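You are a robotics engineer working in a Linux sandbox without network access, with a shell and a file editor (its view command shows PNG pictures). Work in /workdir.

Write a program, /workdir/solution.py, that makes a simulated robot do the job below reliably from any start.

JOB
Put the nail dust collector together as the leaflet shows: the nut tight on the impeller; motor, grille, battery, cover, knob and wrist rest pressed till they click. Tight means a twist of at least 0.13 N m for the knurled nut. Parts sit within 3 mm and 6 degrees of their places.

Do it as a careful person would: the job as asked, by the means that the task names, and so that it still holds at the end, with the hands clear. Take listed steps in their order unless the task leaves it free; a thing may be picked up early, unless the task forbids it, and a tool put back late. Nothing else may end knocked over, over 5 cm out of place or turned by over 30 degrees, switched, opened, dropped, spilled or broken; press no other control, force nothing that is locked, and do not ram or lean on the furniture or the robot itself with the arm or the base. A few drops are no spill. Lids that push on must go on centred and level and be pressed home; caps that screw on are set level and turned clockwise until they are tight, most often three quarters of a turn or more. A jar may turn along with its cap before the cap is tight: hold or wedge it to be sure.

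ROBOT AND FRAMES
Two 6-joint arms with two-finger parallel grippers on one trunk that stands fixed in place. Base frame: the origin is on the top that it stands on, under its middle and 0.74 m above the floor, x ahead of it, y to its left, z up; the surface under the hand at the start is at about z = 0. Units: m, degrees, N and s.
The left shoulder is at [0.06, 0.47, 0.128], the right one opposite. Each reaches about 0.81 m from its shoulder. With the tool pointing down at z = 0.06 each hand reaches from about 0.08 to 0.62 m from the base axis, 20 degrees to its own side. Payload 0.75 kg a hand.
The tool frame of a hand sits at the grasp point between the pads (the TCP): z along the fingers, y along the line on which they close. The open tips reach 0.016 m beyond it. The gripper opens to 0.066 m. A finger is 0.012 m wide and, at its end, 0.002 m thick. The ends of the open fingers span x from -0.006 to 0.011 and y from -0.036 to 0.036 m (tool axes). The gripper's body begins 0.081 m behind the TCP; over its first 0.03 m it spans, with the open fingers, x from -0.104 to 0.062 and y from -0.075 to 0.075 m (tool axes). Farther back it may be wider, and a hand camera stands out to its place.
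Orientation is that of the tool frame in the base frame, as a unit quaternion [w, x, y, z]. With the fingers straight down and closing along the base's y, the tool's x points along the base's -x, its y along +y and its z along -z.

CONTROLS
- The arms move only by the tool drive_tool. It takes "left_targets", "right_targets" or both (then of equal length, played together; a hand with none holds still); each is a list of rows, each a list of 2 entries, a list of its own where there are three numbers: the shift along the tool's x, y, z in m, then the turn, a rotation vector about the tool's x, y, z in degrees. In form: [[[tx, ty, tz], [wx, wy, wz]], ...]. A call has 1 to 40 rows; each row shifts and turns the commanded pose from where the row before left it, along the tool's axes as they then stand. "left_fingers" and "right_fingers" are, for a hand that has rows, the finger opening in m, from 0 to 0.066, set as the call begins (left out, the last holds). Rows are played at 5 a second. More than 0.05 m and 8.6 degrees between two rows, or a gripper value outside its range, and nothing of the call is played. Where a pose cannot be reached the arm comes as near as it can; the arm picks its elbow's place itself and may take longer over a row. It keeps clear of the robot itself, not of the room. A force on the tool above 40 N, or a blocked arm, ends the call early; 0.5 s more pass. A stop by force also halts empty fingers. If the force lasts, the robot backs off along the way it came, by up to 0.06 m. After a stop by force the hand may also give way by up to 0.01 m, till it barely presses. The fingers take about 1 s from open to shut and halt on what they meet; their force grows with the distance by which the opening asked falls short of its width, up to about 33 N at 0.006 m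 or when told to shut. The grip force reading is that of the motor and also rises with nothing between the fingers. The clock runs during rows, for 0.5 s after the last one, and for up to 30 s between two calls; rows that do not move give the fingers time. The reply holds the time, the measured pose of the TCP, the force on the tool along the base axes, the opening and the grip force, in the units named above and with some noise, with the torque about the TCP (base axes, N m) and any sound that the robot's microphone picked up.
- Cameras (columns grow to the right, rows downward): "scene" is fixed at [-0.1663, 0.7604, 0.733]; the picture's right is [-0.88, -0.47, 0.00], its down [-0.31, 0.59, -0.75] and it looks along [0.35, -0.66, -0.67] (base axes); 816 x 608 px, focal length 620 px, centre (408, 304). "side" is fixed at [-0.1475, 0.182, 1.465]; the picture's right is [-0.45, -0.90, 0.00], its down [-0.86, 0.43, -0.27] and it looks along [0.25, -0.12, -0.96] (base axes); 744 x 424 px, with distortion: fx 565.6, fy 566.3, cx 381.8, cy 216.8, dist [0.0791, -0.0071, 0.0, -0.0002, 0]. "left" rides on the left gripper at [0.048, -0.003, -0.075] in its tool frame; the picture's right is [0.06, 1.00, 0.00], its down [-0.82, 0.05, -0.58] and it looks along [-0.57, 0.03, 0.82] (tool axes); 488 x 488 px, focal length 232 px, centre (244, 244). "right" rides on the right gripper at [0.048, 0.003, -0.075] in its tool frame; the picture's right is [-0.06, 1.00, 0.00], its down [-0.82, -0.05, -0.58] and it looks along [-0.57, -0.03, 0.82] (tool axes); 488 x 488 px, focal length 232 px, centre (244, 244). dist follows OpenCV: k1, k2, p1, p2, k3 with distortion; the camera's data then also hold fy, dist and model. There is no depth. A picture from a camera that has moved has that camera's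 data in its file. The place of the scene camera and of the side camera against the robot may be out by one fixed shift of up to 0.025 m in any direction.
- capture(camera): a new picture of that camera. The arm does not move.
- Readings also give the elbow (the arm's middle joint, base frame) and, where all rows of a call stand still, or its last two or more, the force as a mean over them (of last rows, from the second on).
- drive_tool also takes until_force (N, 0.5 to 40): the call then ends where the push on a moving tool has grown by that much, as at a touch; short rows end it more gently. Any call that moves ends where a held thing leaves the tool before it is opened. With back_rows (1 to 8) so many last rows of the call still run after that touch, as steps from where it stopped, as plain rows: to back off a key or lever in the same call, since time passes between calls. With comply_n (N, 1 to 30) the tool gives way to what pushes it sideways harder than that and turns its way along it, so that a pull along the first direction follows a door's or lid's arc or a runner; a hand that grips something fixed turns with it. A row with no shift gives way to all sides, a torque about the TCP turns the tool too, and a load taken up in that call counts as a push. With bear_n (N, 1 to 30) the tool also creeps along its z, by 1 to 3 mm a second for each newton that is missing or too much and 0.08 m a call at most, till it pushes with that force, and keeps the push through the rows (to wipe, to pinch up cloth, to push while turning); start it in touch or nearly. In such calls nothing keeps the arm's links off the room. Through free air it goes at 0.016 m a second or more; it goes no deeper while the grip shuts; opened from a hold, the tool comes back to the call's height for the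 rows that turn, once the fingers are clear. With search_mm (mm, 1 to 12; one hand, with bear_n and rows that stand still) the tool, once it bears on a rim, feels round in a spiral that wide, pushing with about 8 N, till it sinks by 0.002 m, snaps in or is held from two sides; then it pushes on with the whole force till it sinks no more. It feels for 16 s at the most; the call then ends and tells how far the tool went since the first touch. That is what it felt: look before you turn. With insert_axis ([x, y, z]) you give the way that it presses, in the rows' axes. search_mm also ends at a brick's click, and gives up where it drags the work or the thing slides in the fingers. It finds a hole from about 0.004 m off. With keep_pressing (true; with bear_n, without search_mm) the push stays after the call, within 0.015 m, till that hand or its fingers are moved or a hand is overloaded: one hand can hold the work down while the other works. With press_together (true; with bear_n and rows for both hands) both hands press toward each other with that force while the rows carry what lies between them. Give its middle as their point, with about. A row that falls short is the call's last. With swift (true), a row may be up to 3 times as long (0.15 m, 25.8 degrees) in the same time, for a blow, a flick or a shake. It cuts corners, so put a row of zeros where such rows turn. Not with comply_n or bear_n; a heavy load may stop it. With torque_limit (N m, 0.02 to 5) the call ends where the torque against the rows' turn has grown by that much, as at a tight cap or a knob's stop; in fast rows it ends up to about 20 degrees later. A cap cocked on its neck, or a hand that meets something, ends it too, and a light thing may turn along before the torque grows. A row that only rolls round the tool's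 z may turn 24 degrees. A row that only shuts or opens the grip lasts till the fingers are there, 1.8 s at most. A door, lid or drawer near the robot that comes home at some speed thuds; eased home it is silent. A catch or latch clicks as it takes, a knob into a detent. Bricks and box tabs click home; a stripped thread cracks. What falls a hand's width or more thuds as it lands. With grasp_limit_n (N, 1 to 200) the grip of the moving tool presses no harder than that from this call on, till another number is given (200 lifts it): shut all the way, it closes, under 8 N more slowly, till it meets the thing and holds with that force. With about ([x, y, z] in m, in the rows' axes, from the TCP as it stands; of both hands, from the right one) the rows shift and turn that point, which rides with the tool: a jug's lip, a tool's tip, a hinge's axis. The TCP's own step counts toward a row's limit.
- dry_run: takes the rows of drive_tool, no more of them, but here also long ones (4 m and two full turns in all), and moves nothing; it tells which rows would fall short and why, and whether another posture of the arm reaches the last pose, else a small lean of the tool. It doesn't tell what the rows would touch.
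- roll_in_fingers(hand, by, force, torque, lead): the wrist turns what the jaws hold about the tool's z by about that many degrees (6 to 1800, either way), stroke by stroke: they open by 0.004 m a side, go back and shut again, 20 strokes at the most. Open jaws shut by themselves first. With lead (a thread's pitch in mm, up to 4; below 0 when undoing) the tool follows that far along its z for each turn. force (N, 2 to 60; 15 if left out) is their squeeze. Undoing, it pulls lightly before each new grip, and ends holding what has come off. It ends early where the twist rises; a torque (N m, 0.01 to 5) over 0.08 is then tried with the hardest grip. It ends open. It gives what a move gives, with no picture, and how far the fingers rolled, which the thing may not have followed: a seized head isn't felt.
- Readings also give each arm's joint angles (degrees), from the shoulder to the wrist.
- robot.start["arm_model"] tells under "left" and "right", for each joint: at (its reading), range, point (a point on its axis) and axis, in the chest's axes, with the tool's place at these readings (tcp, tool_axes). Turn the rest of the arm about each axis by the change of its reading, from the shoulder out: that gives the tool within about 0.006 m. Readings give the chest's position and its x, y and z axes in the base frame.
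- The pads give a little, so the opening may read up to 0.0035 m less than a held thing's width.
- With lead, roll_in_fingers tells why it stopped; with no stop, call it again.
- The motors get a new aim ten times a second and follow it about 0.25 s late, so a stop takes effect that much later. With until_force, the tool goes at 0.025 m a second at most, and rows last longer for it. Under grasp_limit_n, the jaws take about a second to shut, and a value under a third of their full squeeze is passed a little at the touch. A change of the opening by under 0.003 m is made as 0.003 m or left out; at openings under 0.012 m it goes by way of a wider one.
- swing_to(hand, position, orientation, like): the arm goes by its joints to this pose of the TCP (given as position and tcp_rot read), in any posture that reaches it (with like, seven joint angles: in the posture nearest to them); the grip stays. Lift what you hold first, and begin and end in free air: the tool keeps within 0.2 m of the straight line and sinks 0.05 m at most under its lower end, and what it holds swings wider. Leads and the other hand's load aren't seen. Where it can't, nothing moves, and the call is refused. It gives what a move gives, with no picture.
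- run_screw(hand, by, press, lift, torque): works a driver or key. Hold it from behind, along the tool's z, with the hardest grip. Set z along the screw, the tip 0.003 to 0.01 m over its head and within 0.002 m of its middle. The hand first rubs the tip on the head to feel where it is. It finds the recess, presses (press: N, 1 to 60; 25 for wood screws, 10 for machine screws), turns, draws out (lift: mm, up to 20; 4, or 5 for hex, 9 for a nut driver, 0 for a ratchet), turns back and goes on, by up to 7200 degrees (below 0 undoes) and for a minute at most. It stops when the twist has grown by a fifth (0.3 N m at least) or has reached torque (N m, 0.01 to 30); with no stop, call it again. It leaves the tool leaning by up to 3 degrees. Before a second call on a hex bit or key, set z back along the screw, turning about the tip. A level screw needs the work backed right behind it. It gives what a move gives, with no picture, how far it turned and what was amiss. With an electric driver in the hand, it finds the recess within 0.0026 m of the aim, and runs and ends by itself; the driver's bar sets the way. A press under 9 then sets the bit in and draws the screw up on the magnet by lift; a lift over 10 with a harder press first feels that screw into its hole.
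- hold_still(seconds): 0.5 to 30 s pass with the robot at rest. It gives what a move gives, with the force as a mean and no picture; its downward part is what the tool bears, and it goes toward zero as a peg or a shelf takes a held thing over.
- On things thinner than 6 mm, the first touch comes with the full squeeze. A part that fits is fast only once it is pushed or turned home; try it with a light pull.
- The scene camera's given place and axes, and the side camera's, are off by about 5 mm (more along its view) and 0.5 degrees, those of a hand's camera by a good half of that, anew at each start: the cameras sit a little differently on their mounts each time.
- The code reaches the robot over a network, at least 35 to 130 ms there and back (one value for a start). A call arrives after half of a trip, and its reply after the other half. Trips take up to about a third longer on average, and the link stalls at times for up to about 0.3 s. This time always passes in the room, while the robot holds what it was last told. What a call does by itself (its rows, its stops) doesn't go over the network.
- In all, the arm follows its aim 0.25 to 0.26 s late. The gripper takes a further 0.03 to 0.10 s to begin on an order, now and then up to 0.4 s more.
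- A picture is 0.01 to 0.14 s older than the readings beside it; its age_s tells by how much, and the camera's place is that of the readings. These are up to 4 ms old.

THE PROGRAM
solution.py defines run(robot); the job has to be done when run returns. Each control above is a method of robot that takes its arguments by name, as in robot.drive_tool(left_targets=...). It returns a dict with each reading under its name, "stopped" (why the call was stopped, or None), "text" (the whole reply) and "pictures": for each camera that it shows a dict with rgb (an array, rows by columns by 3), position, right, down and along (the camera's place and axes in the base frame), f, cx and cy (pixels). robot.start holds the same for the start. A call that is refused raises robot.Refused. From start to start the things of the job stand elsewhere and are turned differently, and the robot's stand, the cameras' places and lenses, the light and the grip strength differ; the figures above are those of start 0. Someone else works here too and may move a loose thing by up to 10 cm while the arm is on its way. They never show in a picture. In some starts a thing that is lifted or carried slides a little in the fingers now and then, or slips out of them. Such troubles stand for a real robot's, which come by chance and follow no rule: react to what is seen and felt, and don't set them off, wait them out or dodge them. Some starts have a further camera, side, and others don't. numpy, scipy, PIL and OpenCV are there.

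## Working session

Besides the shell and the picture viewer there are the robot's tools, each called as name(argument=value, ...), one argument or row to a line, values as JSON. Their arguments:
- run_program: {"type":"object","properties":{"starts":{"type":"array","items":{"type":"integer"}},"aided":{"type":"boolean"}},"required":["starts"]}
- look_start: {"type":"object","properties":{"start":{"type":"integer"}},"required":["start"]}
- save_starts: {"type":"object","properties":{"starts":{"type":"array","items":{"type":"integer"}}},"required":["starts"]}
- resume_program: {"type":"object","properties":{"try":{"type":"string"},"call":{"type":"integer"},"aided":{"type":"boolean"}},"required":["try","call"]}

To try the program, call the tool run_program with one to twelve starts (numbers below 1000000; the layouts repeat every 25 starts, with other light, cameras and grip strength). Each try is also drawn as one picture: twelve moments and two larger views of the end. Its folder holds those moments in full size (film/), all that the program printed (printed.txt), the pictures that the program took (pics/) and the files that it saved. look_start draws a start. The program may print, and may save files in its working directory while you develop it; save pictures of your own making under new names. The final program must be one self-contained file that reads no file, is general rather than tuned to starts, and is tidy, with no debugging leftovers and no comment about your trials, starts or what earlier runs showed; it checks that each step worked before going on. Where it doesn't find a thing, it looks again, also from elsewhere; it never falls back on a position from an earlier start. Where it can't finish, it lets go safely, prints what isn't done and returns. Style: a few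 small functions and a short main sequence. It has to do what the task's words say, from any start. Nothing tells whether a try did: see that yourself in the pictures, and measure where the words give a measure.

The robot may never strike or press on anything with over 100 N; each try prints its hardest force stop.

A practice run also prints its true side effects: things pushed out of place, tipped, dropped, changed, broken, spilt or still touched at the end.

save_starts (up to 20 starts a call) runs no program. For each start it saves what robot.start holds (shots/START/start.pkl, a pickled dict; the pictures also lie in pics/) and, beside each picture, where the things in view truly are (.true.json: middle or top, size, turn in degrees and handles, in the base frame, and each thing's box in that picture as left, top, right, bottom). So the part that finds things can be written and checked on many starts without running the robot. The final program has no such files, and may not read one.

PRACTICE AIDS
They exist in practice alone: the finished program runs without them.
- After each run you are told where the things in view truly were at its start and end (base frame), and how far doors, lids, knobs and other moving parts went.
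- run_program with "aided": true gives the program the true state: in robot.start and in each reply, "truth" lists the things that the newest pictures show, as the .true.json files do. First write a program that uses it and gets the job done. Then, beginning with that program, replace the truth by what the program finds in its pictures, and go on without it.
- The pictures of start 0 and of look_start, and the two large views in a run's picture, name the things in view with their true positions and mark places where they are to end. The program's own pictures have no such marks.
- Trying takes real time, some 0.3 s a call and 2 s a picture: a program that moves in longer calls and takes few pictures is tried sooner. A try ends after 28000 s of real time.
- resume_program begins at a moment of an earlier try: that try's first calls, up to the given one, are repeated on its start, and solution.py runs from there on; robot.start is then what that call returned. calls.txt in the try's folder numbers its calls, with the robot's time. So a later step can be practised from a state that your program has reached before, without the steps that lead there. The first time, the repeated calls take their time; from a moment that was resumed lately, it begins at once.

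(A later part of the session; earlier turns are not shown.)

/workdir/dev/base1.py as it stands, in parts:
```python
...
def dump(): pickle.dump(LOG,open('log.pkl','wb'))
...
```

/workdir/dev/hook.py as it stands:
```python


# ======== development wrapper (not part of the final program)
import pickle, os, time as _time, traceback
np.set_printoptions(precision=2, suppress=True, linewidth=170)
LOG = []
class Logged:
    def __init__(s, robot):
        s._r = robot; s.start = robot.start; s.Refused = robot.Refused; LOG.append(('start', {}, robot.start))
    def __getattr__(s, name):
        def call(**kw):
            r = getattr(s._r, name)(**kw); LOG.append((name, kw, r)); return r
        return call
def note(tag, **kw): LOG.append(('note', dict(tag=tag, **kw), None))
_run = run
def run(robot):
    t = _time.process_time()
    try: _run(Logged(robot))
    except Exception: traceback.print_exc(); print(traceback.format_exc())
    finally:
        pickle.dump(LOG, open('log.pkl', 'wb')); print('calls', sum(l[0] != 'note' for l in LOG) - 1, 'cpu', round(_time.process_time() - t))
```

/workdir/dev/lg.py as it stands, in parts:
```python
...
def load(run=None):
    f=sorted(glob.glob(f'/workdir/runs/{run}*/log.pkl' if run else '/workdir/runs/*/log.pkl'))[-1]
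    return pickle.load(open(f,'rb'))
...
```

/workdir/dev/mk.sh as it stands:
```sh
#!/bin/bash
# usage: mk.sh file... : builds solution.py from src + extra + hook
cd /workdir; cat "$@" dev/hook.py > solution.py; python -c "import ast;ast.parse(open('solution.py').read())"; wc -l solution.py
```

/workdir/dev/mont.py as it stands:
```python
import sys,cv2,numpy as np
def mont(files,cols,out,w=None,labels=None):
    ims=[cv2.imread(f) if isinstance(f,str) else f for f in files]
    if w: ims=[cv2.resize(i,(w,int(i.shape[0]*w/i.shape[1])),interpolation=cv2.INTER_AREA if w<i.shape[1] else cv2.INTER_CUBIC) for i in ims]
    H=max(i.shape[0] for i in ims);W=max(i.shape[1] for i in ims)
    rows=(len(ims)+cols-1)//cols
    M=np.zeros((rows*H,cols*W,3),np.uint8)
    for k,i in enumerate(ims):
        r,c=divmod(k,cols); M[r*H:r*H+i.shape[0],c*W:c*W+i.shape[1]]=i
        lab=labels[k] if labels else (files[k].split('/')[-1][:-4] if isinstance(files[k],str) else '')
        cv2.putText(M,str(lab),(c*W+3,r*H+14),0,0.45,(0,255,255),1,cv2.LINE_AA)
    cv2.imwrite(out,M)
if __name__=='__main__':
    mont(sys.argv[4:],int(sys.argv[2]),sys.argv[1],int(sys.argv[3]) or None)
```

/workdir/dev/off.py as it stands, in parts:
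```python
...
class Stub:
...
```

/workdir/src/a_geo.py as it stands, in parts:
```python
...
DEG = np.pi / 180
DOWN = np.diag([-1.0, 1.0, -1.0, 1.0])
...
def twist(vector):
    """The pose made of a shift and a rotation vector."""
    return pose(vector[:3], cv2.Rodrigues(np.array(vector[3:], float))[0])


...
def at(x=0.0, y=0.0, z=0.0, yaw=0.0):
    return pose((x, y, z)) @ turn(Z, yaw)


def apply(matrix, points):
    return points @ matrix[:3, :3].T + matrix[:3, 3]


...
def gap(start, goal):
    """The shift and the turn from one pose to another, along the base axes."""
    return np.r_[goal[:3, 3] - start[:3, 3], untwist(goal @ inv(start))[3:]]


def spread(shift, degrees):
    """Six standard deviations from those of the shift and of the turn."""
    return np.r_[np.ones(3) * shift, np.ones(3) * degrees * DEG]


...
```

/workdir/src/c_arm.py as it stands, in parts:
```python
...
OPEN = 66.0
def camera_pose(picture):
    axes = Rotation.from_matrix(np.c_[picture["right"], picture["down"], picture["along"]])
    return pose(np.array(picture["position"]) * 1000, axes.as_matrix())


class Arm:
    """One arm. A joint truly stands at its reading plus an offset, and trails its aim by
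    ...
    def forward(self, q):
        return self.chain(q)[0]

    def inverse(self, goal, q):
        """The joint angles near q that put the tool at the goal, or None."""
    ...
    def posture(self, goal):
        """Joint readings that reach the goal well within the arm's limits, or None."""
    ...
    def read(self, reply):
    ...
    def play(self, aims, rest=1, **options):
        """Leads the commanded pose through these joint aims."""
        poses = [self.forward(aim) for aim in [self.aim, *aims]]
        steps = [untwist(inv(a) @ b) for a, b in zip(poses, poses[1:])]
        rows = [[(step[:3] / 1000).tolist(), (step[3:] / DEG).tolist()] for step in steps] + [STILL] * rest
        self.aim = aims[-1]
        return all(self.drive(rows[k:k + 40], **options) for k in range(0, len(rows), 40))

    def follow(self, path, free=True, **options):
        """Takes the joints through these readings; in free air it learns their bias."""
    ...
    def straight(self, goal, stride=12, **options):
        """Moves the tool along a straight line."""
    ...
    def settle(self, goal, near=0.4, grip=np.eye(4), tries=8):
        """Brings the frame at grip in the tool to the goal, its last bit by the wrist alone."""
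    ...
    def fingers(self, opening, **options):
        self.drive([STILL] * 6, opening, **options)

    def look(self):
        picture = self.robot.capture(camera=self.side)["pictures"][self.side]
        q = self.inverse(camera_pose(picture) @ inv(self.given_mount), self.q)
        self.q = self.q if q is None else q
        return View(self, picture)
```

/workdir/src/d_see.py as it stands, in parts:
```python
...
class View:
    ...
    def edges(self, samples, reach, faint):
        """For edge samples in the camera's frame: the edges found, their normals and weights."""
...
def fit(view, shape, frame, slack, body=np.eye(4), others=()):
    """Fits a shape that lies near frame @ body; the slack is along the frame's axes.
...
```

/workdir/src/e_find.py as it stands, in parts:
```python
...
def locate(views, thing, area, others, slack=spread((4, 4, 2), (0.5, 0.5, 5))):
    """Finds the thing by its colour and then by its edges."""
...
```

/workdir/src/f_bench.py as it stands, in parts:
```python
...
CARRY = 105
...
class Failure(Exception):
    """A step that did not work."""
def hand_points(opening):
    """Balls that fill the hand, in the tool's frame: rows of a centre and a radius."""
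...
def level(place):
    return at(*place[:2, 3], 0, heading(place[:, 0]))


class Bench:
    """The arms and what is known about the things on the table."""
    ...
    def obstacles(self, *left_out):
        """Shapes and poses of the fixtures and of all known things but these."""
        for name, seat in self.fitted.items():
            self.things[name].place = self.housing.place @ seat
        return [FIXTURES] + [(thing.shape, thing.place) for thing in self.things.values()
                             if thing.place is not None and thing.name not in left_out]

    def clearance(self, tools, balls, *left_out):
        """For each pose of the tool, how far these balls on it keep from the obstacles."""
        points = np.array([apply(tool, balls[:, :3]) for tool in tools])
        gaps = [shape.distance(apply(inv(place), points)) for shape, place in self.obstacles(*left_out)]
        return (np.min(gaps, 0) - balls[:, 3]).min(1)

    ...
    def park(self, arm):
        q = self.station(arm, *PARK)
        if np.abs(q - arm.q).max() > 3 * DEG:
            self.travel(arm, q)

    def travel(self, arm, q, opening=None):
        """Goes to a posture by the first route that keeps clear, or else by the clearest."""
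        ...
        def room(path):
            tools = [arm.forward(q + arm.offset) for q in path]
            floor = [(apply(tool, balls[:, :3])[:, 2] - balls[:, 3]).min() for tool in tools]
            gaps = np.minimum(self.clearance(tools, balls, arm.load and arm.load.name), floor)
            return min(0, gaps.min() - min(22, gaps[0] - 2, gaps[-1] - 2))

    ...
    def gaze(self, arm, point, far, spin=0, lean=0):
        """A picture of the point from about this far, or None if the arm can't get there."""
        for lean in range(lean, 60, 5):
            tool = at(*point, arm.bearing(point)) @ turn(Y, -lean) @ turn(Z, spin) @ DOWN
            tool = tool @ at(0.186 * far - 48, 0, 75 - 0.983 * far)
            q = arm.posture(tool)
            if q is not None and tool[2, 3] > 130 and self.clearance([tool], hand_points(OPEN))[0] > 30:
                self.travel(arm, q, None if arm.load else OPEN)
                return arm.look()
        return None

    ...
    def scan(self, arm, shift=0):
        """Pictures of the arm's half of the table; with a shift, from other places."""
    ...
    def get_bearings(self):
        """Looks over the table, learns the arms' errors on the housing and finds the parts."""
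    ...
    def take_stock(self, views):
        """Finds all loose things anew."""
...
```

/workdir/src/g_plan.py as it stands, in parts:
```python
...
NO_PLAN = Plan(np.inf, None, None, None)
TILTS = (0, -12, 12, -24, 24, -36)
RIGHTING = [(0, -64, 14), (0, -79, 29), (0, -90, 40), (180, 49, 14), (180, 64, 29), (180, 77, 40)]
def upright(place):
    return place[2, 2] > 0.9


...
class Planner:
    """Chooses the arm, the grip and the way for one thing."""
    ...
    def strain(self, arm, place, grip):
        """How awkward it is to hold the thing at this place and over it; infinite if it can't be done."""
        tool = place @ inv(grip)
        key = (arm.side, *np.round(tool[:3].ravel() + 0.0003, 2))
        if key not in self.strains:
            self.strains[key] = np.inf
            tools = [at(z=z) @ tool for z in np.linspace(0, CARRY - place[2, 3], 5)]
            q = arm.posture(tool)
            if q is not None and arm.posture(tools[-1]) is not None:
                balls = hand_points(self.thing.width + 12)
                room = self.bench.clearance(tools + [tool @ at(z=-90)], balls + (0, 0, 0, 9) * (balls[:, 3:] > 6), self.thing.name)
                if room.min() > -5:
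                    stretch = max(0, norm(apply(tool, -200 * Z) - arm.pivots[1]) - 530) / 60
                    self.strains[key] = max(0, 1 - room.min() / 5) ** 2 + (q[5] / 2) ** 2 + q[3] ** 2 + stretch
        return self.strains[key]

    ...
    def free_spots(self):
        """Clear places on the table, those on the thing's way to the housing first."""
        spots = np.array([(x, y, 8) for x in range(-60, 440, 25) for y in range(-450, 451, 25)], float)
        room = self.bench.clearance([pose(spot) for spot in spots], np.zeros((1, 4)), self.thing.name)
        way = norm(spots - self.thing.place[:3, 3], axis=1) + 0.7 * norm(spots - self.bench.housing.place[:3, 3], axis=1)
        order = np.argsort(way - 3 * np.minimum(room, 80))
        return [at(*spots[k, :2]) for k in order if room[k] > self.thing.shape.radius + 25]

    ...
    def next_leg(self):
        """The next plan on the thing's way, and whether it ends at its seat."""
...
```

```bash
cd /workdir; python - <<'E'
s=open('src/f_bench.py').read()
s=s.replace('''        """For each pose of the tool, how far these balls on it keep from the obstacles."""''','''        """For each pose of the tool and each of these balls on it, how far it keeps from the obstacles."""''')
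s=s.replace("return (np.min(gaps, 0) - balls[:, 3]).min(1)","return np.min(gaps, 0) - balls[:, 3]")
s=s.replace("np.minimum(self.clearance(tools, balls, arm.load and arm.load.name), floor)","np.minimum(self.clearance(tools, balls, arm.load and arm.load.name).min(1), floor)")
s=s.replace("hand_points(OPEN))[0] > 30","hand_points(OPEN)).min() > 30")
open('src/f_bench.py','w').write(s)
s=open('src/g_plan.py').read()
a=s.index("                balls = hand_points(self.thing.width + 12)");b=s.index("        return self.strains[key]")
s=s[:a]+'''                balls = hand_points(self.thing.width + PLAY)
                gaps = self.bench.clearance(tools + [tool @ at(z=-HOVER)], balls, self.thing.name)
                if gaps.min() > 0.5:
                    squeeze = max(0, 3 - gaps[:, balls[:, 3] > 6].min() / 5) ** 2
                    stretch = max(0, norm(apply(tool, -200 * Z) - arm.pivots[1]) - 530) / 60
                    self.strains[key] = squeeze + stretch + (q[5] / 2) ** 2 + q[3] ** 2
'''+s[b:]
s=s.replace("if q is not None and arm.posture(tools[-1]) is not None:","if q is not None and all(arm.posture(above) is not None for above in (tools[-1], tool @ at(z=-HOVER))):")
s=s.replace("np.zeros((1, 4)), self.thing.name)","np.zeros((1, 4)), self.thing.name)[:, 0]")
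s=s.replace("TILTS = (0,","PLAY, HOVER = 10, 90\nTILTS = (0,")
open('src/g_plan.py','w').write(s)
E
cat > src/h_work.py <<'E'


# ---------------------------------------------------------------- handling

ORDER = "motor impeller nut filter grille battery cover knob rest".split()


def measure(bench, thing, view, slack):
    """Corrects the place of a thing on the table from a picture; tells whether it is there."""
    lie = thing.lies[-1 if upright(thing.place) else 0]
    frame = level(thing.place @ inv(lie.pose))
    place, match = fit(view, thing.shape, frame, slack, lie.pose, bench.obstacles(thing.name))
    note("measure", name=thing.name, place=place, prior=thing.place, match=match)
    if match > 0.45:
        thing.place = at(z=(place @ inv(lie.pose))[2, 3]) @ level(place @ inv(lie.pose)) @ lie.pose
    return match > 0.45


def search(bench, thing):
    """Looks for a thing that is not where it was."""
    for shift in range(3):
        views = [view for arm in bench.arms for view in bench.scan(arm, shift)]
        bench.take_stock(views)
        if thing.place is not None:
            return
    raise Failure("it is nowhere to be seen")


def approach(bench, thing):
    """Brings a hand over the thing; gives the plan for it and whether that ends at its seat."""
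    for _ in range(5):
        if thing.place is None:
            search(bench, thing)
        plan, last = Planner(bench, thing).next_leg()
        for other in bench.arms:
            if other is not plan.arm:
                bench.park(other)
        bench.travel(plan.arm, plan.arm.posture(thing.place @ inv(plan.grip) @ at(z=-HOVER)), OPEN)
        view = plan.arm.look()
        if measure(bench, thing, view, spread((4, 4, 2), (0.5, 0.5, 4))):
            return plan, last
        found = locate([view], thing, (thing.place[:2, 3], (140, 140)), bench.obstacles(thing.name))
        thing.place = found.place if found.sure > 0.12 else None
    raise Failure("it does not stay where it is seen")


def watch_load(arm, view):
    """Checks that the hand still holds its load and learns how that lies in it."""
    frame = view.tool @ at(2.5, 0, 12)
    place, match = fit(view, arm.load.shape, frame, spread((1.5, 0.4, 1.5), (0.6, 1.5, 1.5)), inv(frame) @ view.tool @ arm.grip)
    note("load", name=arm.load.name, grip=inv(view.tool) @ place, prior=arm.grip, match=match, opening=arm.opening)
    if arm.opening < arm.load.width - 6:
        arm.load = None
        raise Failure("it slipped out of the fingers")
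    if match > 0.4:
        arm.grip = inv(view.tool) @ place


def watch_housing(bench, arm, view, seat):
    """Measures the housing's pose as it seems from this hand."""
    housing, centre = bench.housing, at(*seat[:2, 3], 60)
    others = bench.obstacles("housing", "leaflet", arm.load and arm.load.name)[1:]
    others += [(arm.load.shape, view.tool @ arm.grip)] if arm.load else []
    place, match = fit(view, housing.shape, level(housing.place) @ centre, spread(2.5, (0.7, 0.7, 1.5)), inv(centre), others)
    note("housing", place=place, prior=housing.place, match=match)
    if match < 0.45:
        raise Failure("the housing is not where it was")
    housing.place = place


def pick(bench, thing, plan):
    arm, top = plan.arm, apply(thing.place, thing.shape.edges[:, :3])[:, 2].max()
    tool = thing.place @ inv(plan.grip)
    arm.straight(tool @ at(z=-(top + 10 - apply(tool, 15.5 * Z)[2]) / -tool[2, 2]), opening=thing.width + PLAY)
    if not measure(bench, thing, arm.look(), spread(2, (0.5, 0.5, 2))):
        arm.straight(tool @ at(z=-HOVER))
        raise Failure("it has been moved")
    tool = thing.place @ inv(plan.grip)
    arm.settle(tool @ at(z=-12), 0.8)
    arm.settle(tool, 0.5)
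    arm.grip = inv(arm.tool) @ thing.place
    note("pick", name=thing.name, err=gap(arm.tool, tool), tool=arm.tool)
    arm.fingers(0)
    arm.load = thing
    arm.grip = at(y=-apply(arm.grip, thing.grip * Z)[1]) @ arm.grip
    watch_load(arm, arm.look())
    arm.straight(at(z=CARRY) @ tool, 20)
    watch_load(arm, arm.look())


def carry(bench, plan):
    arm = plan.arm
    bench.travel(arm, arm.posture(at(z=CARRY - plan.goal[2, 3]) @ plan.goal @ inv(plan.grip)))


def let_go(arm, way=Z):
    arm.fingers(arm.load.width + PLAY)
    arm.load = None


def set_down(bench, thing, plan):
    arm = plan.arm
    watch_load(arm, arm.look())
    foot = apply(plan.goal, thing.shape.edges[:, :3])[:, 2].min()
    arm.settle(at(z=8 - foot) @ plan.goal, 1.5, arm.grip)
    arm.settle(at(z=0.5 - foot) @ plan.goal, 1.5, arm.grip)
    note("down", name=thing.name, place=arm.tool @ arm.grip)
    arm.look()
    let_go(arm)
    arm.look()
    thing.place = level(plan.goal) if plan.goal[2, 2] > 0.5 else plan.goal
    arm.straight(arm.tool @ at(z=-HOVER), 20)
E
cat > dev/x3.py <<'E'
def say(tag, arm, goal):
    e = gap(arm.tool @ arm.grip, goal); r = arm.reply
    extra = [l for l in r['text'].split('\n') if 'ound' in l or 'lick' in l or 'stop' in l]
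    print(tag, f"t={r['time']:.0f}", e[:3].round(1), (e[3:] / DEG).round(1), 'F', arm.force, f'o={arm.opening:.1f}', r['stopped'] or '', *extra)
def insert(bench, thing, plan):
    arm = plan.arm
    seat = inv(level(bench.housing.place)) @ plan.goal
    def watch():
        view = arm.look(); watch_load(arm, view); watch_housing(bench, arm, view, seat)
    watch()
    for h in (thing.entry - thing.proud + 10, thing.entry - thing.proud + 3):
        arm.settle(bench.housing.place @ seat @ at(z=h), 0.3, arm.grip); watch()
        say('hover', arm, bench.housing.place @ seat @ at(z=h))
    arm.settle(bench.housing.place @ seat @ at(z=h), 0.25, arm.grip)
    goal = bench.housing.place @ seat
    checkpoint(bench, 'over ' + thing.name, seat=seat)
    q = arm.q + arm.offset
    for h in [h - 3, h - 6, *np.arange(h - 12, 0, -8), 0] + ([-3, -6, -10, -14, -19, -25] if thing.name in 'motor grille cover knob rest' else [-2]):
        q = arm.inverse(goal @ at(z=h) @ inv(arm.grip), q)
        ok = arm.follow([q - arm.offset], free=False, rest=2); say(f' {h:.0f}', arm, goal)
        if not ok or 'lick' in arm.reply['text'] or abs(arm.force[2]) > 30: break
    arm.look(); note('pressed', name=thing.name)
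    if thing.name == 'nut':
        arm.follow([arm.q], free=False)
        for k in range(3):
            arm.read(arm.robot.roll_in_fingers(hand=arm.side, by=720, force=15, torque=0.2, lead=1.0)); say('roll', arm, goal); print(arm.reply['text'].split('left_pos')[0][-400:])
            if 'twist' in arm.reply['text']: break
        arm.aim = arm.q + arm.bias
    else:
        arm.follow([arm.q + 0.3 * (arm.q - arm.aim) * 0], free=False); arm.play([arm.q + arm.bias]); say('relax', arm, goal)
    let_go(arm); arm.look(); note('released', name=thing.name)
    arm.straight(at(z=30) @ arm.tool); arm.straight(at(z=CARRY + 25 - arm.tool[2, 3]) @ arm.tool, 20)
    if thing.name == 'battery':
        arm.fingers(0); arm.grip = at(2.5, 0, 15.5 + 42) @ DOWN; g = bench.housing.place @ thing.seat
        if g[:3, 0] @ (arm.tool @ arm.grip)[:3, 0] < 0: g = g @ at(yaw=180)
        arm.settle(g @ at(z=14), 1, arm.grip); q = arm.q + arm.offset
        for h in (8, 4, 0, -4, -8, -13, -19, -25):
            q = arm.inverse(g @ at(z=h) @ inv(arm.grip), q)
            ok = arm.follow([q - arm.offset], free=False, rest=2); say(f' push {h:.0f}', arm, g)
            if not ok or 'lick' in arm.reply['text'] or abs(arm.force[2]) > 30: break
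        arm.straight(at(z=50) @ arm.tool)
    bench.fitted[thing.name] = seat @ at(z=-thing.proud)
    arm.fingers(OPEN); view = arm.look(); note('after', name=thing.name)
    for t in arm.robot_truth() if hasattr(arm, 'robot_truth') else LOG[-2][2].get('truth', []):
        if thing.name in t['name'].split()[-1].replace('pack', 'battery') or 'housing' in t['name']: print('  TRUE', t['name'], t['centre'], t['yaw'], t['tilt'], t['foot_top_z'])
def run(robot):
    bench = start_bench(robot)
    for name in ORDER:
        thing = bench.things[name]
        while name not in bench.fitted:
            checkpoint(bench, name)
            plan, last = approach(bench, thing); print(name, plan.arm.side, round(plan.cost, 1), last)
            pick(bench, thing, plan); carry(bench, plan)
            (insert if last else set_down)(bench, thing, plan)
E
cat >> dev/hook.py <<'E'
def ncalls(): return BASE[0] + sum(l[0] != 'note' for l in LOG) - 1
BASE, MARKS, FIRST = [0], [], [None]
def checkpoint(b, tag, **kw):
    last = [l[2] for l in LOG if l[2] and 'time' in l[2]][-1]
    arms = [{**{k: getattr(a, k) for k in ('mount', 'offset', 'bias', 'aim', 'q', 'hue', 'grip', 'opening', 'force', 'reply')}, 'load': a.load and a.load.name} for a in b.arms]
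    MARKS.append(pickle.loads(pickle.dumps(dict(tag=tag, call=ncalls(), time=last['time'], arms=arms, places={k: t.place for k, t in b.things.items()}, fitted=b.fitted, kw=kw))))
    pickle.dump((FIRST[0] or LOG[0][2], MARKS), open('marks.pkl', 'wb')); open('marks.txt', 'a').write(f"{ncalls()} {tag}\n")
def start_bench(robot):
    if os.path.exists('/workdir/dev/resume.txt') and robot.start.get('time', 1) != 0:
        name, call = open('/workdir/dev/resume.txt').read().split()
        first, marks = pickle.load(open(f'/workdir/runs/{name}/marks.pkl', 'rb')); m = [m for m in marks if m['call'] == int(call)][-1]
        FIRST[0] = first; BASE[0] = int(call); keep = robot.start; robot.start = first; b = Bench(robot); robot.start = keep
        LOG[0] = ('start', {}, first); LOG.append(('note', dict(tag='resume', mark=m), None))
        for a, d in zip(b.arms, m['arms']): a.__dict__.update(d); a.load = d['load'] and b.things[d['load']]
        for k, p in m['places'].items(): b.things[k].place = p
        b.fitted = m['fitted']; b.kw = m['kw']; return b
    b = Bench(robot); b.get_bearings(); note('cal', o=[a.offset for a in b.arms], m=[a.mount for a in b.arms], H=b.housing.place); return b
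E
dev/mk.sh src/[a-h]*.py dev/x3.py; python - <<'E'
import pickle
L=pickle.load(open('/workdir/runs/008_start4/log.pkl','rb'))
print([l for l in L if l[0]=='drive_tool'][3][2]['text']); print([l for l in L if l[0]=='capture'][3][2].keys())
E
tail -3 runs/008_start4/calls.txt
```

```text
1198 solution.py
time: 13.7
left_position: [0.2437, 0.2855, 0.2927]
left_tcp_rot: [-0.065, 0.38, 0.922, 0.036]
left_ft_force: [0.0, 1.1, -3.6]
left_wrist_torque: [-0.08, -0.01, -0.13]
left_width: 0.066
left_grip_force: 0.0
left_joint angles: [45.7, -12.1, 0.0, 91.3, -0.9, 109.4, 0.6]
left_elbow: [0.057, 0.4731, 0.4339]
right_position: [0.3175, -0.4714, 0.2873]
right_tcp_rot: [-0.091, 0.0, 0.996, 0.007]
right_ft_force: [3.3, 0.4, 1.8]
right_wrist_torque: [-0.02, -0.05, -0.03]
right_width: 0.066
right_grip_force: 0.1
right_joint angles: [-0.8, -11.6, 0.0, 92.0, 0.7, 110.0, -0.8]
right_elbow: [0.058, -0.47, 0.4341]
left joints allow a turn about the tool's z of: [170.0, -170.0]
chest position: [-0.0, 0.0001, 0.1282]
chest axes: [[1.0, 0.0, 0.0], [0.0, 1.0, 0.0], [0.0, 0.0, 1.0]]
dict_keys(['stopped', 'text', 'taken', 'truth', 'pictures'])
74 202.0 s capture
75 205.1 s drive_tool
76 205.2 s capture
```

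run_program(
  starts=[0],
  aided=true,
)

```text
start 0: the program ran to its end; ended at 477 s after 285 calls; force stops 3, the hardest at 45 N; side effects: collector filter is still touched; picture: runs/009_start0/film.png
truly, at the start (base frame, m): fan impeller middle [0.333, 0.19, 0.006], turned -176.0 degrees; pleated filter middle [0.137, 0.173, 0.013], turned -84.0 degrees; fan motor middle [0.18, -0.3, 0.015], turned -82.0 degrees; knurled nut middle [0.128, -0.285, 0.005], turned -142.0 degrees; intake grille middle [0.265, 0.444, 0.009], turned 43.0 degrees; battery pack middle [0.273, -0.235, 0.021], turned 82.0 degrees; battery cover middle [0.222, -0.394, 0.008], turned -48.0 degrees; fan knob middle [0.059, -0.129, 0.008], turned 172.0 degrees; wrist rest middle [0.368, -0.378, 0.013], turned -95.0 degrees; dust collector housing middle [0.26, -0.05, 0.041], turned -90.0 degrees; dust collector leaflet middle [0.591, -0.064, 0.133], turned -93.0 degrees
truly, at the end (base frame, m): fan impeller middle [0.231, -0.029, 0.046], turned 125.0 degrees; pleated filter middle [0.243, -0.017, 0.115], turned -90.0 degrees; fan motor middle [0.24, -0.02, 0.026], turned 90.0 degrees; knurled nut middle [0.208, -0.034, 0.039], turned 114.0 degrees; intake grille middle [0.265, 0.444, 0.009], turned 43.0 degrees; battery pack middle [0.273, -0.235, 0.021], turned 82.0 degrees; battery cover middle [0.222, -0.394, 0.008], turned -48.0 degrees; fan knob middle [0.059, -0.129, 0.008], turned 172.0 degrees; wrist rest middle [0.368, -0.378, 0.013], turned -95.0 degrees; dust collector housing middle [0.26, -0.05, 0.041], turned -90.0 degrees; dust collector leaflet middle [0.591, -0.064, 0.133], turned -93.0 degrees
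 tool passed its limit at 45 N (the readings are from after the stop); the commanded pose is now the measured one stops so far: 3, the hardest at 45 N stopped in row 2 (right hand): the force on the tool passed its limit at 45 N (the readings are from after the stop); the commanded pose is now the measured one
roll t=431 [ -1.8   1.  -20. ] [-0.6 -0.1 13.5] F [1.7 2.2 2.9] o=0.0 the grip shut on nothing stops so far: 3, the hardest at 45 N stopped: the grip shut on nothing
time: 430.6

roll t=433 [ -1.8   1.  -20.1] [-0.6 -0.1 13.5] F [0.5 2.6 2.6] o=0.0 the jaws are shut, and hold nothing stops so far: 3, the hardest at 45 N stopped: the jaws are shut, and hold nothing
time: 432.6

roll t=435 [ -1.8   1.  -20.1] [-0.6 -0.1 13.5] F [1.4 2.5 2.2] o=0.0 the jaws are shut, and hold nothing stops so far: 3, the hardest at 45 N stopped: the jaws are shut, and hold nothing
time: 434.7

  TRUE knurled nut [0.208, -0.034, 0.039] 114.0 59 [0.024, 0.054]
  TRUE dust collector housing [0.26, -0.05, 0.041] -90.0 0 [0.0, 0.081]
filter left 0.3 True
Traceback (most recent call last):
  File "solution.py", line 1178, in run
    try: _run(Logged(robot))
         ~~~~^^^^^^^^^^^^^^^
  File "solution.py", line 1160, in run
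    (insert if last else set_down)(bench, thing, plan)
    ~~~~~~~~~~~~~~~~~~~~~~~~~~~~~~^^^^^^^^^^^^^^^^^^^^
  File "solution.py", line 1116, in insert
    watch()
    ~~~~~^^
  File "solution.py", line 1115, in watch
    view = arm.look(); watch_load(arm, view); watch_housing(bench, arm, view, seat)
                                              ~~~~~~~~~~~~~^^^^^^^^^^^^^^^^^^^^^^^^
  File "solution.py", line 1061, in watch_housing
    raise Failure("the housing is not where it was")
<run_path>.Failure: the housing is not where it was
Traceback (most recent call last):
  File "solution.py", line 1178, in run
    try: _run(Logged(robot))
         ~~~~^^^^^^^^^^^^^^^
  File "solution.py", line 1160, in run
    (insert if last else set_down)(bench, thing, plan)
    ~~~~~~~~~~~~~~~~~~~~~~~~~~~~~~^^^^^^^^^^^^^^^^^^^^
  File "solution.py", line 1116, in insert
    watch()
    ~~~~~^^
  File "solution.py", line 1115, in watch
    view = arm.look(); watch_load(arm, view); watch_housing(bench, arm, view, seat)
                                              ~~~~~~~~~~~~~^^^^^^^^^^^^^^^^^^^^^^^^
  File "solution.py", line 1061, in watch_housing
    raise Failure("the housing is not where it was")
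<run_path>.Failure: the housing is not where it was

calls 285 cpu 79
```

```bash
cd /workdir; cut -c1-170 runs/009_start0/printed.txt | sed 's/stops so far.*//' | head -70; cat runs/009_start0/marks.txt
```

```text
motor right 6.6 False
motor right 3.0 True
hover t=225 [-0.6 -0.1 -0.3] [-0.3  0.8  0.5] F [-2.8 -2.7 -3. ] o=28.8 
hover t=233 [-0.8 -3.   0.4] [-0.3 -1.3 -0.1] F [-1.6 -1.2  0.8] o=28.8 
 6 t=243 [ 1.2  1.5 -9.1] [-0.  -0.2  0. ] F [-1.1 -2.4 -0.8] o=28.8 
 3 t=244 [-0.2 -1.7 -8.4] [-0.8  0.2 -0.1] F [0.6 3.1 1.4] o=28.8 
 0 t=245 [-0.2  1.2 -4.5] [-0.4  0.4 -0.1] F [0.5 0.2 1.6] o=28.8 
 -3 t=246 [-0.3  1.3 -4.1] [-0.4  0.1  0.1] F [-2.6 -3.7  4.8] o=28.8 
 -6 t=248 [-1.1 -0.3  1.1] [-0.5  0.3 -0. ] F [-1.  -3.9  0.9] o=28.8 
 -10 t=249 [-1.  -0.7  1.6] [-0.7  0.4 -0. ] F [1.2 3.  9.3] o=28.8 
 -14 t=250 [-1.1 -1.1  1.9] [-0.8  0.3 -0. ] F [ 1.8  0.7 12.7] o=28.8 
 -19 t=251 [-1.8 -0.9  2.9] [-0.9  0.5  0.1] F [ 1.1 -1.7 17.5] o=28.8 
 -25 t=252 [-1.9 -1.2  3.5] [-1.1  0.5  0.1] F [-1.4 -5.6 21.2] o=28.8 
relax t=254 [-2.1 -1.2  3.5] [-1.3  0.7  0. ] F [3.7 9.5 0.7] o=28.8 
  TRUE fan motor [0.24, -0.02, 0.026] 90.0 0 [0.006, 0.046]
  TRUE dust collector housing [0.26, -0.05, 0.041] -90.0 0 [0.0, 0.081]
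impeller left 0.9 True
hover t=305 [-1.2  1.3  0. ] [ 0.3 -0.3 -0.4] F [ 2.3 -9.9 -0.5] o=22.4 
hover t=314 [-1.   1.2 -1.2] [ 1.   0.1 -0.4] F [-0.7  1.  -0.2] o=22.4 
 22 t=324 [  0.3   2.1 -21.1] [ 0.2  0.1 -0.1] F [ 3.5 -8.5  2.1] o=22.4 
 19 t=325 [  0.3   2.1 -21.1] [ 0.6  0.1 -0.2] F [ 3.7 -8.3  4.2] o=22.4 
 13 t=326 [  0.2   2.3 -21.1] [ 0.7  0.2 -0.2] F [-0.3 -0.8 10.3] o=22.4 
 5 t=327 [ -0.1   3.2 -20.8] [1.2 0.4 0. ] F [-1.2 -0.2 18.3] o=22.4 
 0 t=328 [ -0.7   4.2 -20.5] [1.7 0.6 0. ] F [-1.6  1.3 21.1] o=22.4 
 -2 t=330 [ -0.7   4.6 -20.5] [ 1.9  0.6 -0.1] F [-2.1  2.7 22.5] o=22.4 
relax t=332 [ -0.5   5.8 -21.7] [ 2.   0.4 -0.1] F [-3.7  9.  -1.5] o=22.4 
  TRUE fan impeller [0.244, -0.032, 0.046] 159.0 35 [-0.001, 0.093]
  TRUE dust collector housing [0.26, -0.05, 0.041] -90.0 0 [0.0, 0.081]
nut right 1.4 True
hover t=382 [ 0.5 -0.8 -0.3] [-0.4  0.1 -0.1] F [3.1 5.9 0.6] o=22.4 
hover t=391 [ 0.5 -1.7 -5.8] [-0.3  0.2 -0.1] F [-0.5 -4.3 24.5] o=22.4  
 10 t=402 [ -0.5  -0.7 -19. ] [-0.5  0.2  0.1] F [-0.6 -2.2  2.9] o=22.4 stopped in row 2 (right hand): the force on the tool passed its limit at 45 N (the readings are f
roll t=431 [ -1.8   1.  -20. ] [-0.6 -0.1 13.5] F [1.7 2.2 2.9] o=0.0 the grip shut on nothing 
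time: 430.6

roll t=433 [ -1.8   1.  -20.1] [-0.6 -0.1 13.5] F [0.5 2.6 2.6] o=0.0 the jaws are shut, and hold nothing 
time: 432.6

roll t=435 [ -1.8   1.  -20.1] [-0.6 -0.1 13.5] F [1.4 2.5 2.2] o=0.0 the jaws are shut, and hold nothing 
time: 434.7

  TRUE knurled nut [0.208, -0.034, 0.039] 114.0 59 [0.024, 0.054]
  TRUE dust collector housing [0.26, -0.05, 0.041] -90.0 0 [0.0, 0.081]
filter left 0.3 True
Traceback (most recent call last):
  File "solution.py", line 1178, in run
    try: _run(Logged(robot))
         ~~~~^^^^^^^^^^^^^^^
  File "solution.py", line 1160, in run
    (insert if last else set_down)(bench, thing, plan)
    ~~~~~~~~~~~~~~~~~~~~~~~~~~~~~~^^^^^^^^^^^^^^^^^^^^
  File "solution.py", line 1116, in insert
    watch()
    ~~~~~^^
  File "solution.py", line 1115, in watch
    view = arm.look(); watch_load(arm, view); watch_housing(bench, arm, view, seat)
                                              ~~~~~~~~~~~~~^^^^^^^^^^^^^^^^^^^^^^^^
  File "solution.py", line 1061, in watch_housing
    raise Failure("the housing is not where it was")
<run_path>.Failure: the housing is not where it was
Traceback (most recent call last):
  File "solution.py", line 1178, in run
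    try: _run(Logged(robot))
         ~~~~^^^^^^^^^^^^^^^
  File "solution.py", line 1160, in run
    (insert if last else set_down)(bench, thing, plan)
    ~~~~~~~~~~~~~~~~~~~~~~~~~~~~~~^^^^^^^^^^^^^^^^^^^^
  File "solution.py", line 1116, in insert
    watch()
    ~~~~~^^
50 motor
77 motor
123 over motor
141 impeller
188 over impeller
203 nut
250 over nut
262 filter
```

View /workdir/runs/009_start0/film.png

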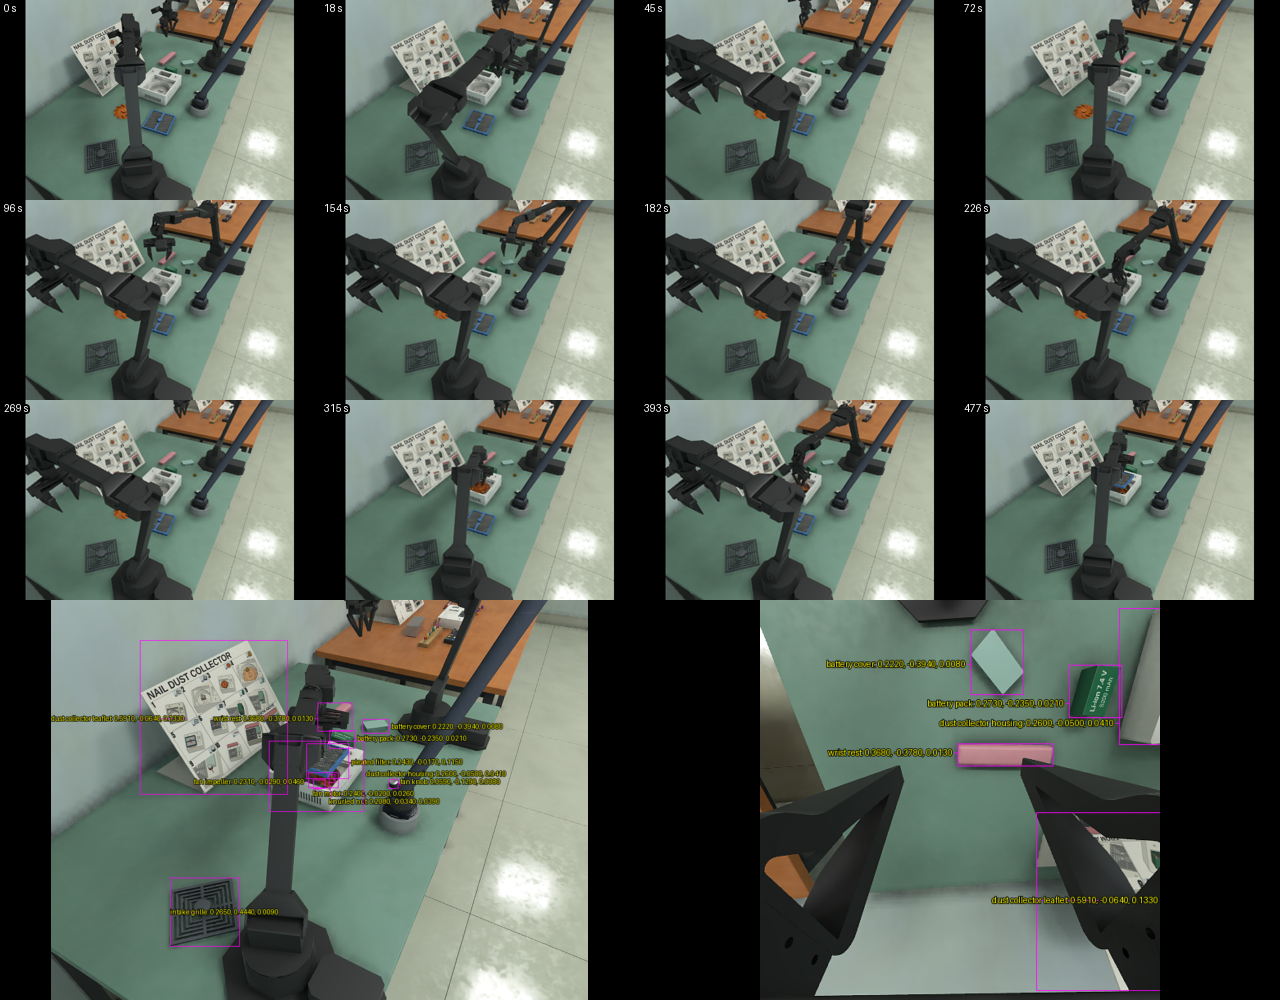

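```bash
cd /workdir; cat > dev/t13.py <<'E'
exec(open('/workdir/dev/off.py').read())
def trace(name):
    L=pickle.load(open(f'/workdir/runs/{name}/log.pkl','rb'));r=Stub();r.start=L[0][2]
    arms={s:Arm(r,s) for s in('left','right')};cmd={s:a.forward(a.q) for s,a in arms.items()};n=0;out=[]
    for nm,kw,rep in L[1:]:
        if nm=='note':out.append((n,'note',kw));continue
        n+=1
        if nm=='capture':
            a=arms[kw['camera']];q=a.inverse(camera_pose(rep['pictures'][a.side])@inv(a.given_mount),a.q);out.append((n,'cap',a.side,q-a.q));continue
        s='left' if 'left_targets' in kw or kw.get('hand')=='left' else 'right';a=arms[s];q0,aim0=a.q.copy(),a.aim.copy()
        for t,w in kw.get(s+'_targets',[]):cmd[s]=cmd[s]@twist(np.r_[np.array(t)*1e3,np.array(w)*DEG])
        for b in arms.values():b.read(rep)
        if 'commanded pose is now' in rep['text'] or nm!='drive_tool':cmd[s]=a.forward(a.q)
        a.aim=a.inverse(cmd[s],a.q)
        out.append((n,'drive',s,q0,aim0,a.q.copy(),a.aim.copy(),len(kw.get(s+'_targets',[])),a.force,rep))
    return out,arms
if __name__=='__main__':
    out,arms=trace(sys.argv[1]);f=lambda v:' '.join(f'{x:5.2f}' for x in v/DEG)
    for o in out:
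        if int(sys.argv[2])<=o[0]<=int(sys.argv[3]):
            if o[1]=='drive':print(f'{o[0]:3d} r{o[7]:<2d} daim',f(o[6]-o[4]),'| dq',f(o[5]-o[3]),'| lag',f(o[6]-o[5]))
            elif o[1]=='cap':print(o[0],'cap drift',f(o[3]))
E
python dev/t13.py 009_start0 96 135;python dev/t13.py 009_start0 160 190
```

```text
 96 r15 daim 12.27 47.96 -59.41 -0.58 12.19 45.79 | dq 11.63 47.90 -59.95 -0.60 12.85 44.92 | lag  0.27 -0.42 -0.34  0.69  0.11  0.28
97 cap drift  0.13  0.08 -0.18 -0.10  0.09  0.14
 98 r10 daim  0.53  1.99 12.32 -0.60 -16.57  1.28 | dq  0.51  2.01 11.11 -0.65 -15.99  1.86 | lag  0.28 -0.45  0.87  0.73 -0.47 -0.30
 99 r3  daim  0.02 -0.92  0.61  0.32 -0.22 -0.88 | dq  0.10 -0.07  0.66  0.01 -0.43 -0.42 | lag  0.21 -1.30  0.83  1.05 -0.26 -0.76
100 r2  daim -0.00 -0.00  0.00 -0.44  0.52 -0.00 | dq  0.03  0.07 -0.03 -0.10  0.69 -0.03 | lag  0.18 -1.37  0.86  0.71 -0.43 -0.73
101 r2  daim  0.00  0.00 -0.00 -0.11 -0.87  0.34 | dq  0.02 -0.05  0.14 -0.07 -0.82 -0.01 | lag  0.16 -1.32  0.72  0.67 -0.48 -0.38
102 r2  daim  0.00 -0.00  0.00 -0.08  0.49  0.11 | dq -0.03  0.04  0.18 -0.10  0.51  0.06 | lag  0.19 -1.37  0.54  0.70 -0.50 -0.33
103 r3  daim -0.63  0.04 -0.64  0.61 -0.53 -0.48 | dq  0.04 -0.04  0.02  0.46 -0.71 -0.29 | lag -0.48 -1.29 -0.12  0.84 -0.32 -0.52
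104 r3  daim -0.13 -0.00 -0.35 -0.45  0.90  0.41 | dq -0.12  0.01 -0.12 -0.36  0.44  0.02 | lag -0.50 -1.29 -0.35  0.75  0.14 -0.13
105 r2  daim  0.00  0.00 -0.00  0.48 -0.59  0.12 | dq -0.01 -0.07 -0.04  0.09 -0.13  0.21 | lag -0.49 -1.22 -0.30  1.13 -0.32 -0.22
106 cap drift  0.09  0.06 -0.17 -0.04  0.07  0.06
107 r3  daim -0.15  1.79 -0.23  0.65 -0.22 -1.18 | dq -0.20  1.04 -0.44  0.80 -0.34 -0.62 | lag -0.44 -0.48 -0.10  0.98 -0.20 -0.78
108 r2  daim -0.00  0.00 -0.00 -0.32  0.78 -0.37 | dq -0.06 -0.01 -0.01 -0.09  0.43 -0.53 | lag -0.38 -0.47 -0.08  0.75  0.15 -0.62
109 r2  daim -0.00 -0.00 -0.00  0.51  0.00  0.35 | dq  0.02  0.07 -0.21  0.33  0.63  0.01 | lag -0.40 -0.54  0.13  0.92 -0.48 -0.27
110 r2  daim -0.00  0.00 -0.00 -0.47 -0.06  0.08 | dq -0.15  0.02  0.03 -0.08 -0.30  0.03 | lag -0.25 -0.56  0.09  0.53 -0.24 -0.22
111 r2  daim  0.00 -0.00  0.00  0.55 -0.10 -0.52 | dq -0.04  0.02 -0.01  0.45 -0.07 -0.47 | lag -0.21 -0.59  0.11  0.63 -0.27 -0.27
112 r2  daim  0.00  0.00 -0.00 -0.41  0.00  0.47 | dq  0.05 -0.03  0.05 -0.62 -0.12  0.39 | lag -0.27 -0.56  0.06  0.84 -0.15 -0.19
113 r2  daim -0.00 -0.00  0.00  0.69  0.29 -0.42 | dq -0.06  0.03 -0.08  0.78  0.32 -0.10 | lag -0.20 -0.58  0.14  0.74 -0.18 -0.52
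114 r2  daim -0.00  0.00 -0.00 -0.55 -0.53 -0.14 | dq  0.04  0.03 -0.05 -0.49 -0.64 -0.29 | lag -0.24 -0.62  0.20  0.69 -0.06 -0.37
115 cap drift  0.10  0.02 -0.05 -0.05 -0.00  0.23
116 r3  daim  1.05 -1.45  1.41 -1.54 -0.60  1.81 | dq  0.42  0.02  0.59 -1.45 -0.17  1.39 | lag  0.39 -2.08  1.02  0.60 -0.50  0.06
117 r3  daim  0.27 -0.70  0.51 -0.09 -0.43  0.13 | dq  0.31 -0.69  0.33 -0.27 -0.22  0.42 | lag  0.35 -2.09  1.20  0.77 -0.71 -0.23
118 r2  daim -0.00  0.00  0.00  0.38  0.41 -0.52 | dq  0.04 -0.13  0.30 -0.00 -0.01  0.04 | lag  0.31 -1.97  0.90  1.16 -0.29 -0.79
119 r2  daim  0.00  0.00 -0.00 -0.00 -0.68 -0.17 | dq -0.03 -0.06  0.08  0.28 -0.58 -0.44 | lag  0.34 -1.90  0.82  0.87 -0.39 -0.52
120 r2  daim  0.00 -0.00 -0.00 -0.24  0.53  0.52 | dq  0.09 -0.00  0.06 -0.19  0.27  0.21 | lag  0.25 -1.90  0.76  0.82 -0.13 -0.22
121 r2  daim -0.00  0.00 -0.00 -0.25 -0.54  0.18 | dq  0.03 -0.01  0.01 -0.17 -0.32  0.10 | lag  0.22 -1.89  0.75  0.74 -0.35 -0.13
122 r2  daim  0.00  0.00 -0.00 -0.14  0.50  0.13 | dq  0.00 -0.07  0.07 -0.18  0.32  0.03 | lag  0.22 -1.82  0.68  0.79 -0.17 -0.03
123 r2  daim -0.00  0.00  0.00  0.34 -0.62  0.12 | dq  0.03 -0.00  0.06  0.09 -0.62  0.40 | lag  0.19 -1.82  0.62  1.04 -0.17 -0.31
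124 r3  daim -0.60  1.12 -0.19  0.36  0.64 -0.92 | dq -0.21 -0.04  0.10  0.54  0.59 -0.68 | lag -0.20 -0.66  0.32  0.85 -0.12 -0.55
125 r3  daim  0.00  0.23  0.22 -0.31 -0.81  0.31 | dq  0.00  0.03  0.09 -0.07 -1.02 -0.08 | lag -0.20 -0.46  0.45  0.62  0.09 -0.16
126 r3  daim  0.00  0.24  0.81 -0.01 -0.45  0.01 | dq  0.03  0.06  0.72 -0.37 -0.46  0.19 | lag -0.24 -0.28  0.55  0.98  0.10 -0.33
127 r3  daim  0.00  0.24 -0.39  0.29 -0.45  0.00 | dq -0.13  0.08 -0.06  0.27  0.06 -0.03 | lag -0.11 -0.12  0.21  1.01 -0.41 -0.30
128 r3  daim  0.56  0.25  0.20 -0.31 -0.45  0.03 | dq  0.04  0.61  0.03 -0.18 -0.81  0.01 | lag  0.41 -0.49  0.38  0.87 -0.05 -0.29
129 r3  daim  0.00  0.33  0.86  0.29 -0.59  0.02 | dq  0.03  0.00  0.11  0.00 -0.27  0.03 | lag  0.38 -0.16  1.13  1.16 -0.37 -0.30
130 r3  daim  0.00  0.34  0.25 -0.01 -0.59  0.02 | dq -0.03  0.03  0.01  0.09 -0.12 -0.07 | lag  0.42  0.15  1.37  1.06 -0.84 -0.21
131 r3  daim  0.00  0.44  0.29 -0.00 -0.73  0.02 | dq -0.01 -0.01  0.24 -0.18 -0.39  0.18 | lag  0.42  0.60  1.42  1.24 -1.17 -0.36
132 r3  daim  0.00  0.54  0.33 -0.02 -0.87  0.00 | dq -0.04 -0.07  0.26  0.10 -0.43 -0.08 | lag  0.47  1.21  1.49  1.12 -1.61 -0.28
133 cap drift  0.11  0.00 -0.07 -0.09 -0.00  0.16
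134 r2  daim -0.00  0.00 -0.00 -0.00  0.00  0.00 | dq  0.04 -0.02  0.07 -0.09 -0.13  0.08 | lag  0.43  1.24  1.42  1.21 -1.48 -0.36
135 r2  daim -0.36 -2.88 -0.52 -0.32  1.49 -0.11 | dq -0.03 -0.13  0.20  0.01 -0.24 -0.03 | lag  0.10 -1.52  0.69  0.89  0.25 -0.43
160 cap drift -0.06  0.13 -0.25  0.00  0.19 -0.09
161 r13 daim 24.16 27.22 -42.24 -0.17 15.15 -3.71 | dq 24.17 26.19 -41.99 -0.60 15.18 -3.21 | lag  0.21  0.34 -0.40  0.33 -0.13 -0.35
162 cap drift -0.08  0.39 -0.66 -0.02  0.30 -0.14
163 r8  daim -0.99  2.69  5.46  1.58 -7.17 -0.90 | dq -0.58  2.59  4.52  1.43 -7.03 -0.96 | lag -0.20  0.44  0.54  0.48 -0.28 -0.29
164 r3  daim  0.70  0.13  0.29 -0.44  0.60  0.34 | dq  0.33  0.15  0.26 -0.53  0.46  0.00 | lag  0.17  0.42  0.58  0.57 -0.14  0.05
165 r2  daim  0.00  0.00 -0.00 -0.08 -0.55  0.32 | dq  0.03  0.22  0.08 -0.03 -0.14  0.03 | lag  0.13  0.20  0.50  0.52 -0.55  0.34
166 r3  daim -0.75 -0.92 -0.57  0.72 -0.08  0.02 | dq -0.33  0.03 -0.02  0.55 -0.22  0.15 | lag -0.29 -0.74 -0.05  0.69 -0.41  0.22
167 r3  daim  0.67 -0.26 -0.02 -0.43  0.50 -0.42 | dq  0.20 -0.03 -0.01 -0.16  0.00 -0.09 | lag  0.18 -0.98 -0.06  0.42  0.09 -0.11
168 r3  daim -0.65 -0.24 -0.00  0.32  0.13 -0.02 | dq -0.22 -0.01 -0.05  0.05  0.58 -0.06 | lag -0.25 -1.21 -0.01  0.69 -0.36 -0.07
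169 r3  daim  0.69 -0.23  0.57 -0.32 -0.80  0.32 | dq  0.28 -0.03 -0.04 -0.21 -0.49  0.15 | lag  0.16 -1.40  0.60  0.58 -0.67  0.10
170 r3  daim -0.72 -0.20  0.07  0.48  0.39 -0.42 | dq -0.34 -0.22  0.02  0.61  0.09 -0.02 | lag -0.22 -1.38  0.64  0.46 -0.37 -0.30
171 cap drift -0.08  0.34 -0.57  0.03  0.30 -0.02
172 r3  daim  0.74  1.33  0.62 -0.71 -1.15 -0.14 | dq  0.42 -0.02  0.36 -0.75 -1.09  0.01 | lag  0.10 -0.04  0.91  0.50 -0.42 -0.45
173 r3  daim -0.80  0.45  0.26  0.63  0.67 -0.15 | dq -0.43  0.70  0.14  0.50  1.03 -0.26 | lag -0.28 -0.29  1.03  0.63 -0.78 -0.34
174 r3  daim  0.74 -1.14  0.10 -0.46 -1.07  0.41 | dq  0.29  0.03  0.18 -0.35 -1.20 -0.00 | lag  0.18 -1.46  0.96  0.52 -0.65  0.07
175 r3  daim -0.66 -0.27 -0.67  0.49  0.85  0.11 | dq -0.10 -0.19 -0.02  0.15  0.66  0.05 | lag -0.38 -1.54  0.32  0.86 -0.46  0.13
176 r2  daim -0.00  0.00 -0.00  0.05 -0.61  0.06 | dq -0.21 -0.18 -0.09  0.51 -0.85  0.01 | lag -0.17 -1.36  0.41  0.39 -0.22  0.18
177 r2  daim -0.00  0.00 -0.00  0.05  1.15 -0.55 | dq  0.02 -0.07 -0.11 -0.16  1.22 -0.08 | lag -0.18 -1.29  0.52  0.60 -0.30 -0.28
178 r3  daim  0.56  0.81  0.57 -0.61 -0.91  0.44 | dq  0.33 -0.12  0.35 -0.79 -0.82  0.03 | lag  0.05 -0.36  0.74  0.78 -0.39  0.12
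179 r3  daim -0.69  0.29 -0.79  0.78  0.64  0.11 | dq -0.30  0.02 -0.03  0.84  0.04 -0.03 | lag -0.35 -0.10 -0.01  0.72  0.21  0.26
180 cap drift -0.09  0.38 -0.63  0.01  0.36  0.00
181 r2  daim  0.00 -0.00  0.00  0.14  0.74 -0.66 | dq -0.04 -0.04  0.13  0.39  1.16  0.02 | lag -0.31 -0.05 -0.15  0.48 -0.21 -0.41
182 r3  daim  0.64  0.94 -1.38 -0.97  0.31 -0.11 | dq  0.12  0.50 -1.11 -0.77  0.27 -0.24 | lag  0.21  0.39 -0.42  0.28 -0.18 -0.29
183 r3  daim -0.00  0.49 -0.41  0.40  0.02  0.43 | dq  0.02  0.68 -0.79  0.16  0.15  0.00 | lag  0.19  0.20 -0.04  0.52 -0.30  0.14
184 r2  daim -0.00  0.00 -0.00 -0.42  0.29  0.16 | dq  0.04  0.21 -0.33 -0.49  0.42  0.13 | lag  0.15 -0.02  0.29  0.59 -0.44  0.17
185 r2  daim  0.00 -0.00  0.00  0.57  0.20  0.10 | dq  0.05  0.09 -0.12  0.78 -0.05  0.18 | lag  0.10 -0.10  0.40  0.38 -0.19  0.09
186 r2  daim -0.00  0.00 -0.00 -0.93  0.36 -0.00 | dq  0.02 -0.05  0.04 -1.14  0.59  0.04 | lag  0.08 -0.05  0.37  0.59 -0.42  0.04
187 r2  daim  0.00 -0.00  0.00  0.76 -0.62 -0.28 | dq -0.02 -0.01 -0.01  0.75 -0.73 -0.08 | lag  0.10 -0.05  0.38  0.60 -0.31 -0.16
188 r2  daim -0.00  0.00 -0.00 -0.54  0.85  0.32 | dq -0.06  0.03 -0.03 -0.44  0.82 -0.04 | lag  0.16 -0.08  0.41  0.50 -0.28  0.21
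189 r3  daim -0.56 -0.96  1.31  0.77 -1.99 -0.41 | dq  0.07 -0.11  0.93  0.42 -1.89  0.11 | lag -0.48 -0.92  0.79  0.84 -0.38 -0.32
190 r3  daim -0.00  0.14  0.33  0.00 -0.47 -0.01 | dq -0.08 -0.34  0.61  0.17 -0.65  0.03 | lag -0.40 -0.45  0.52  0.67 -0.20 -0.36
```

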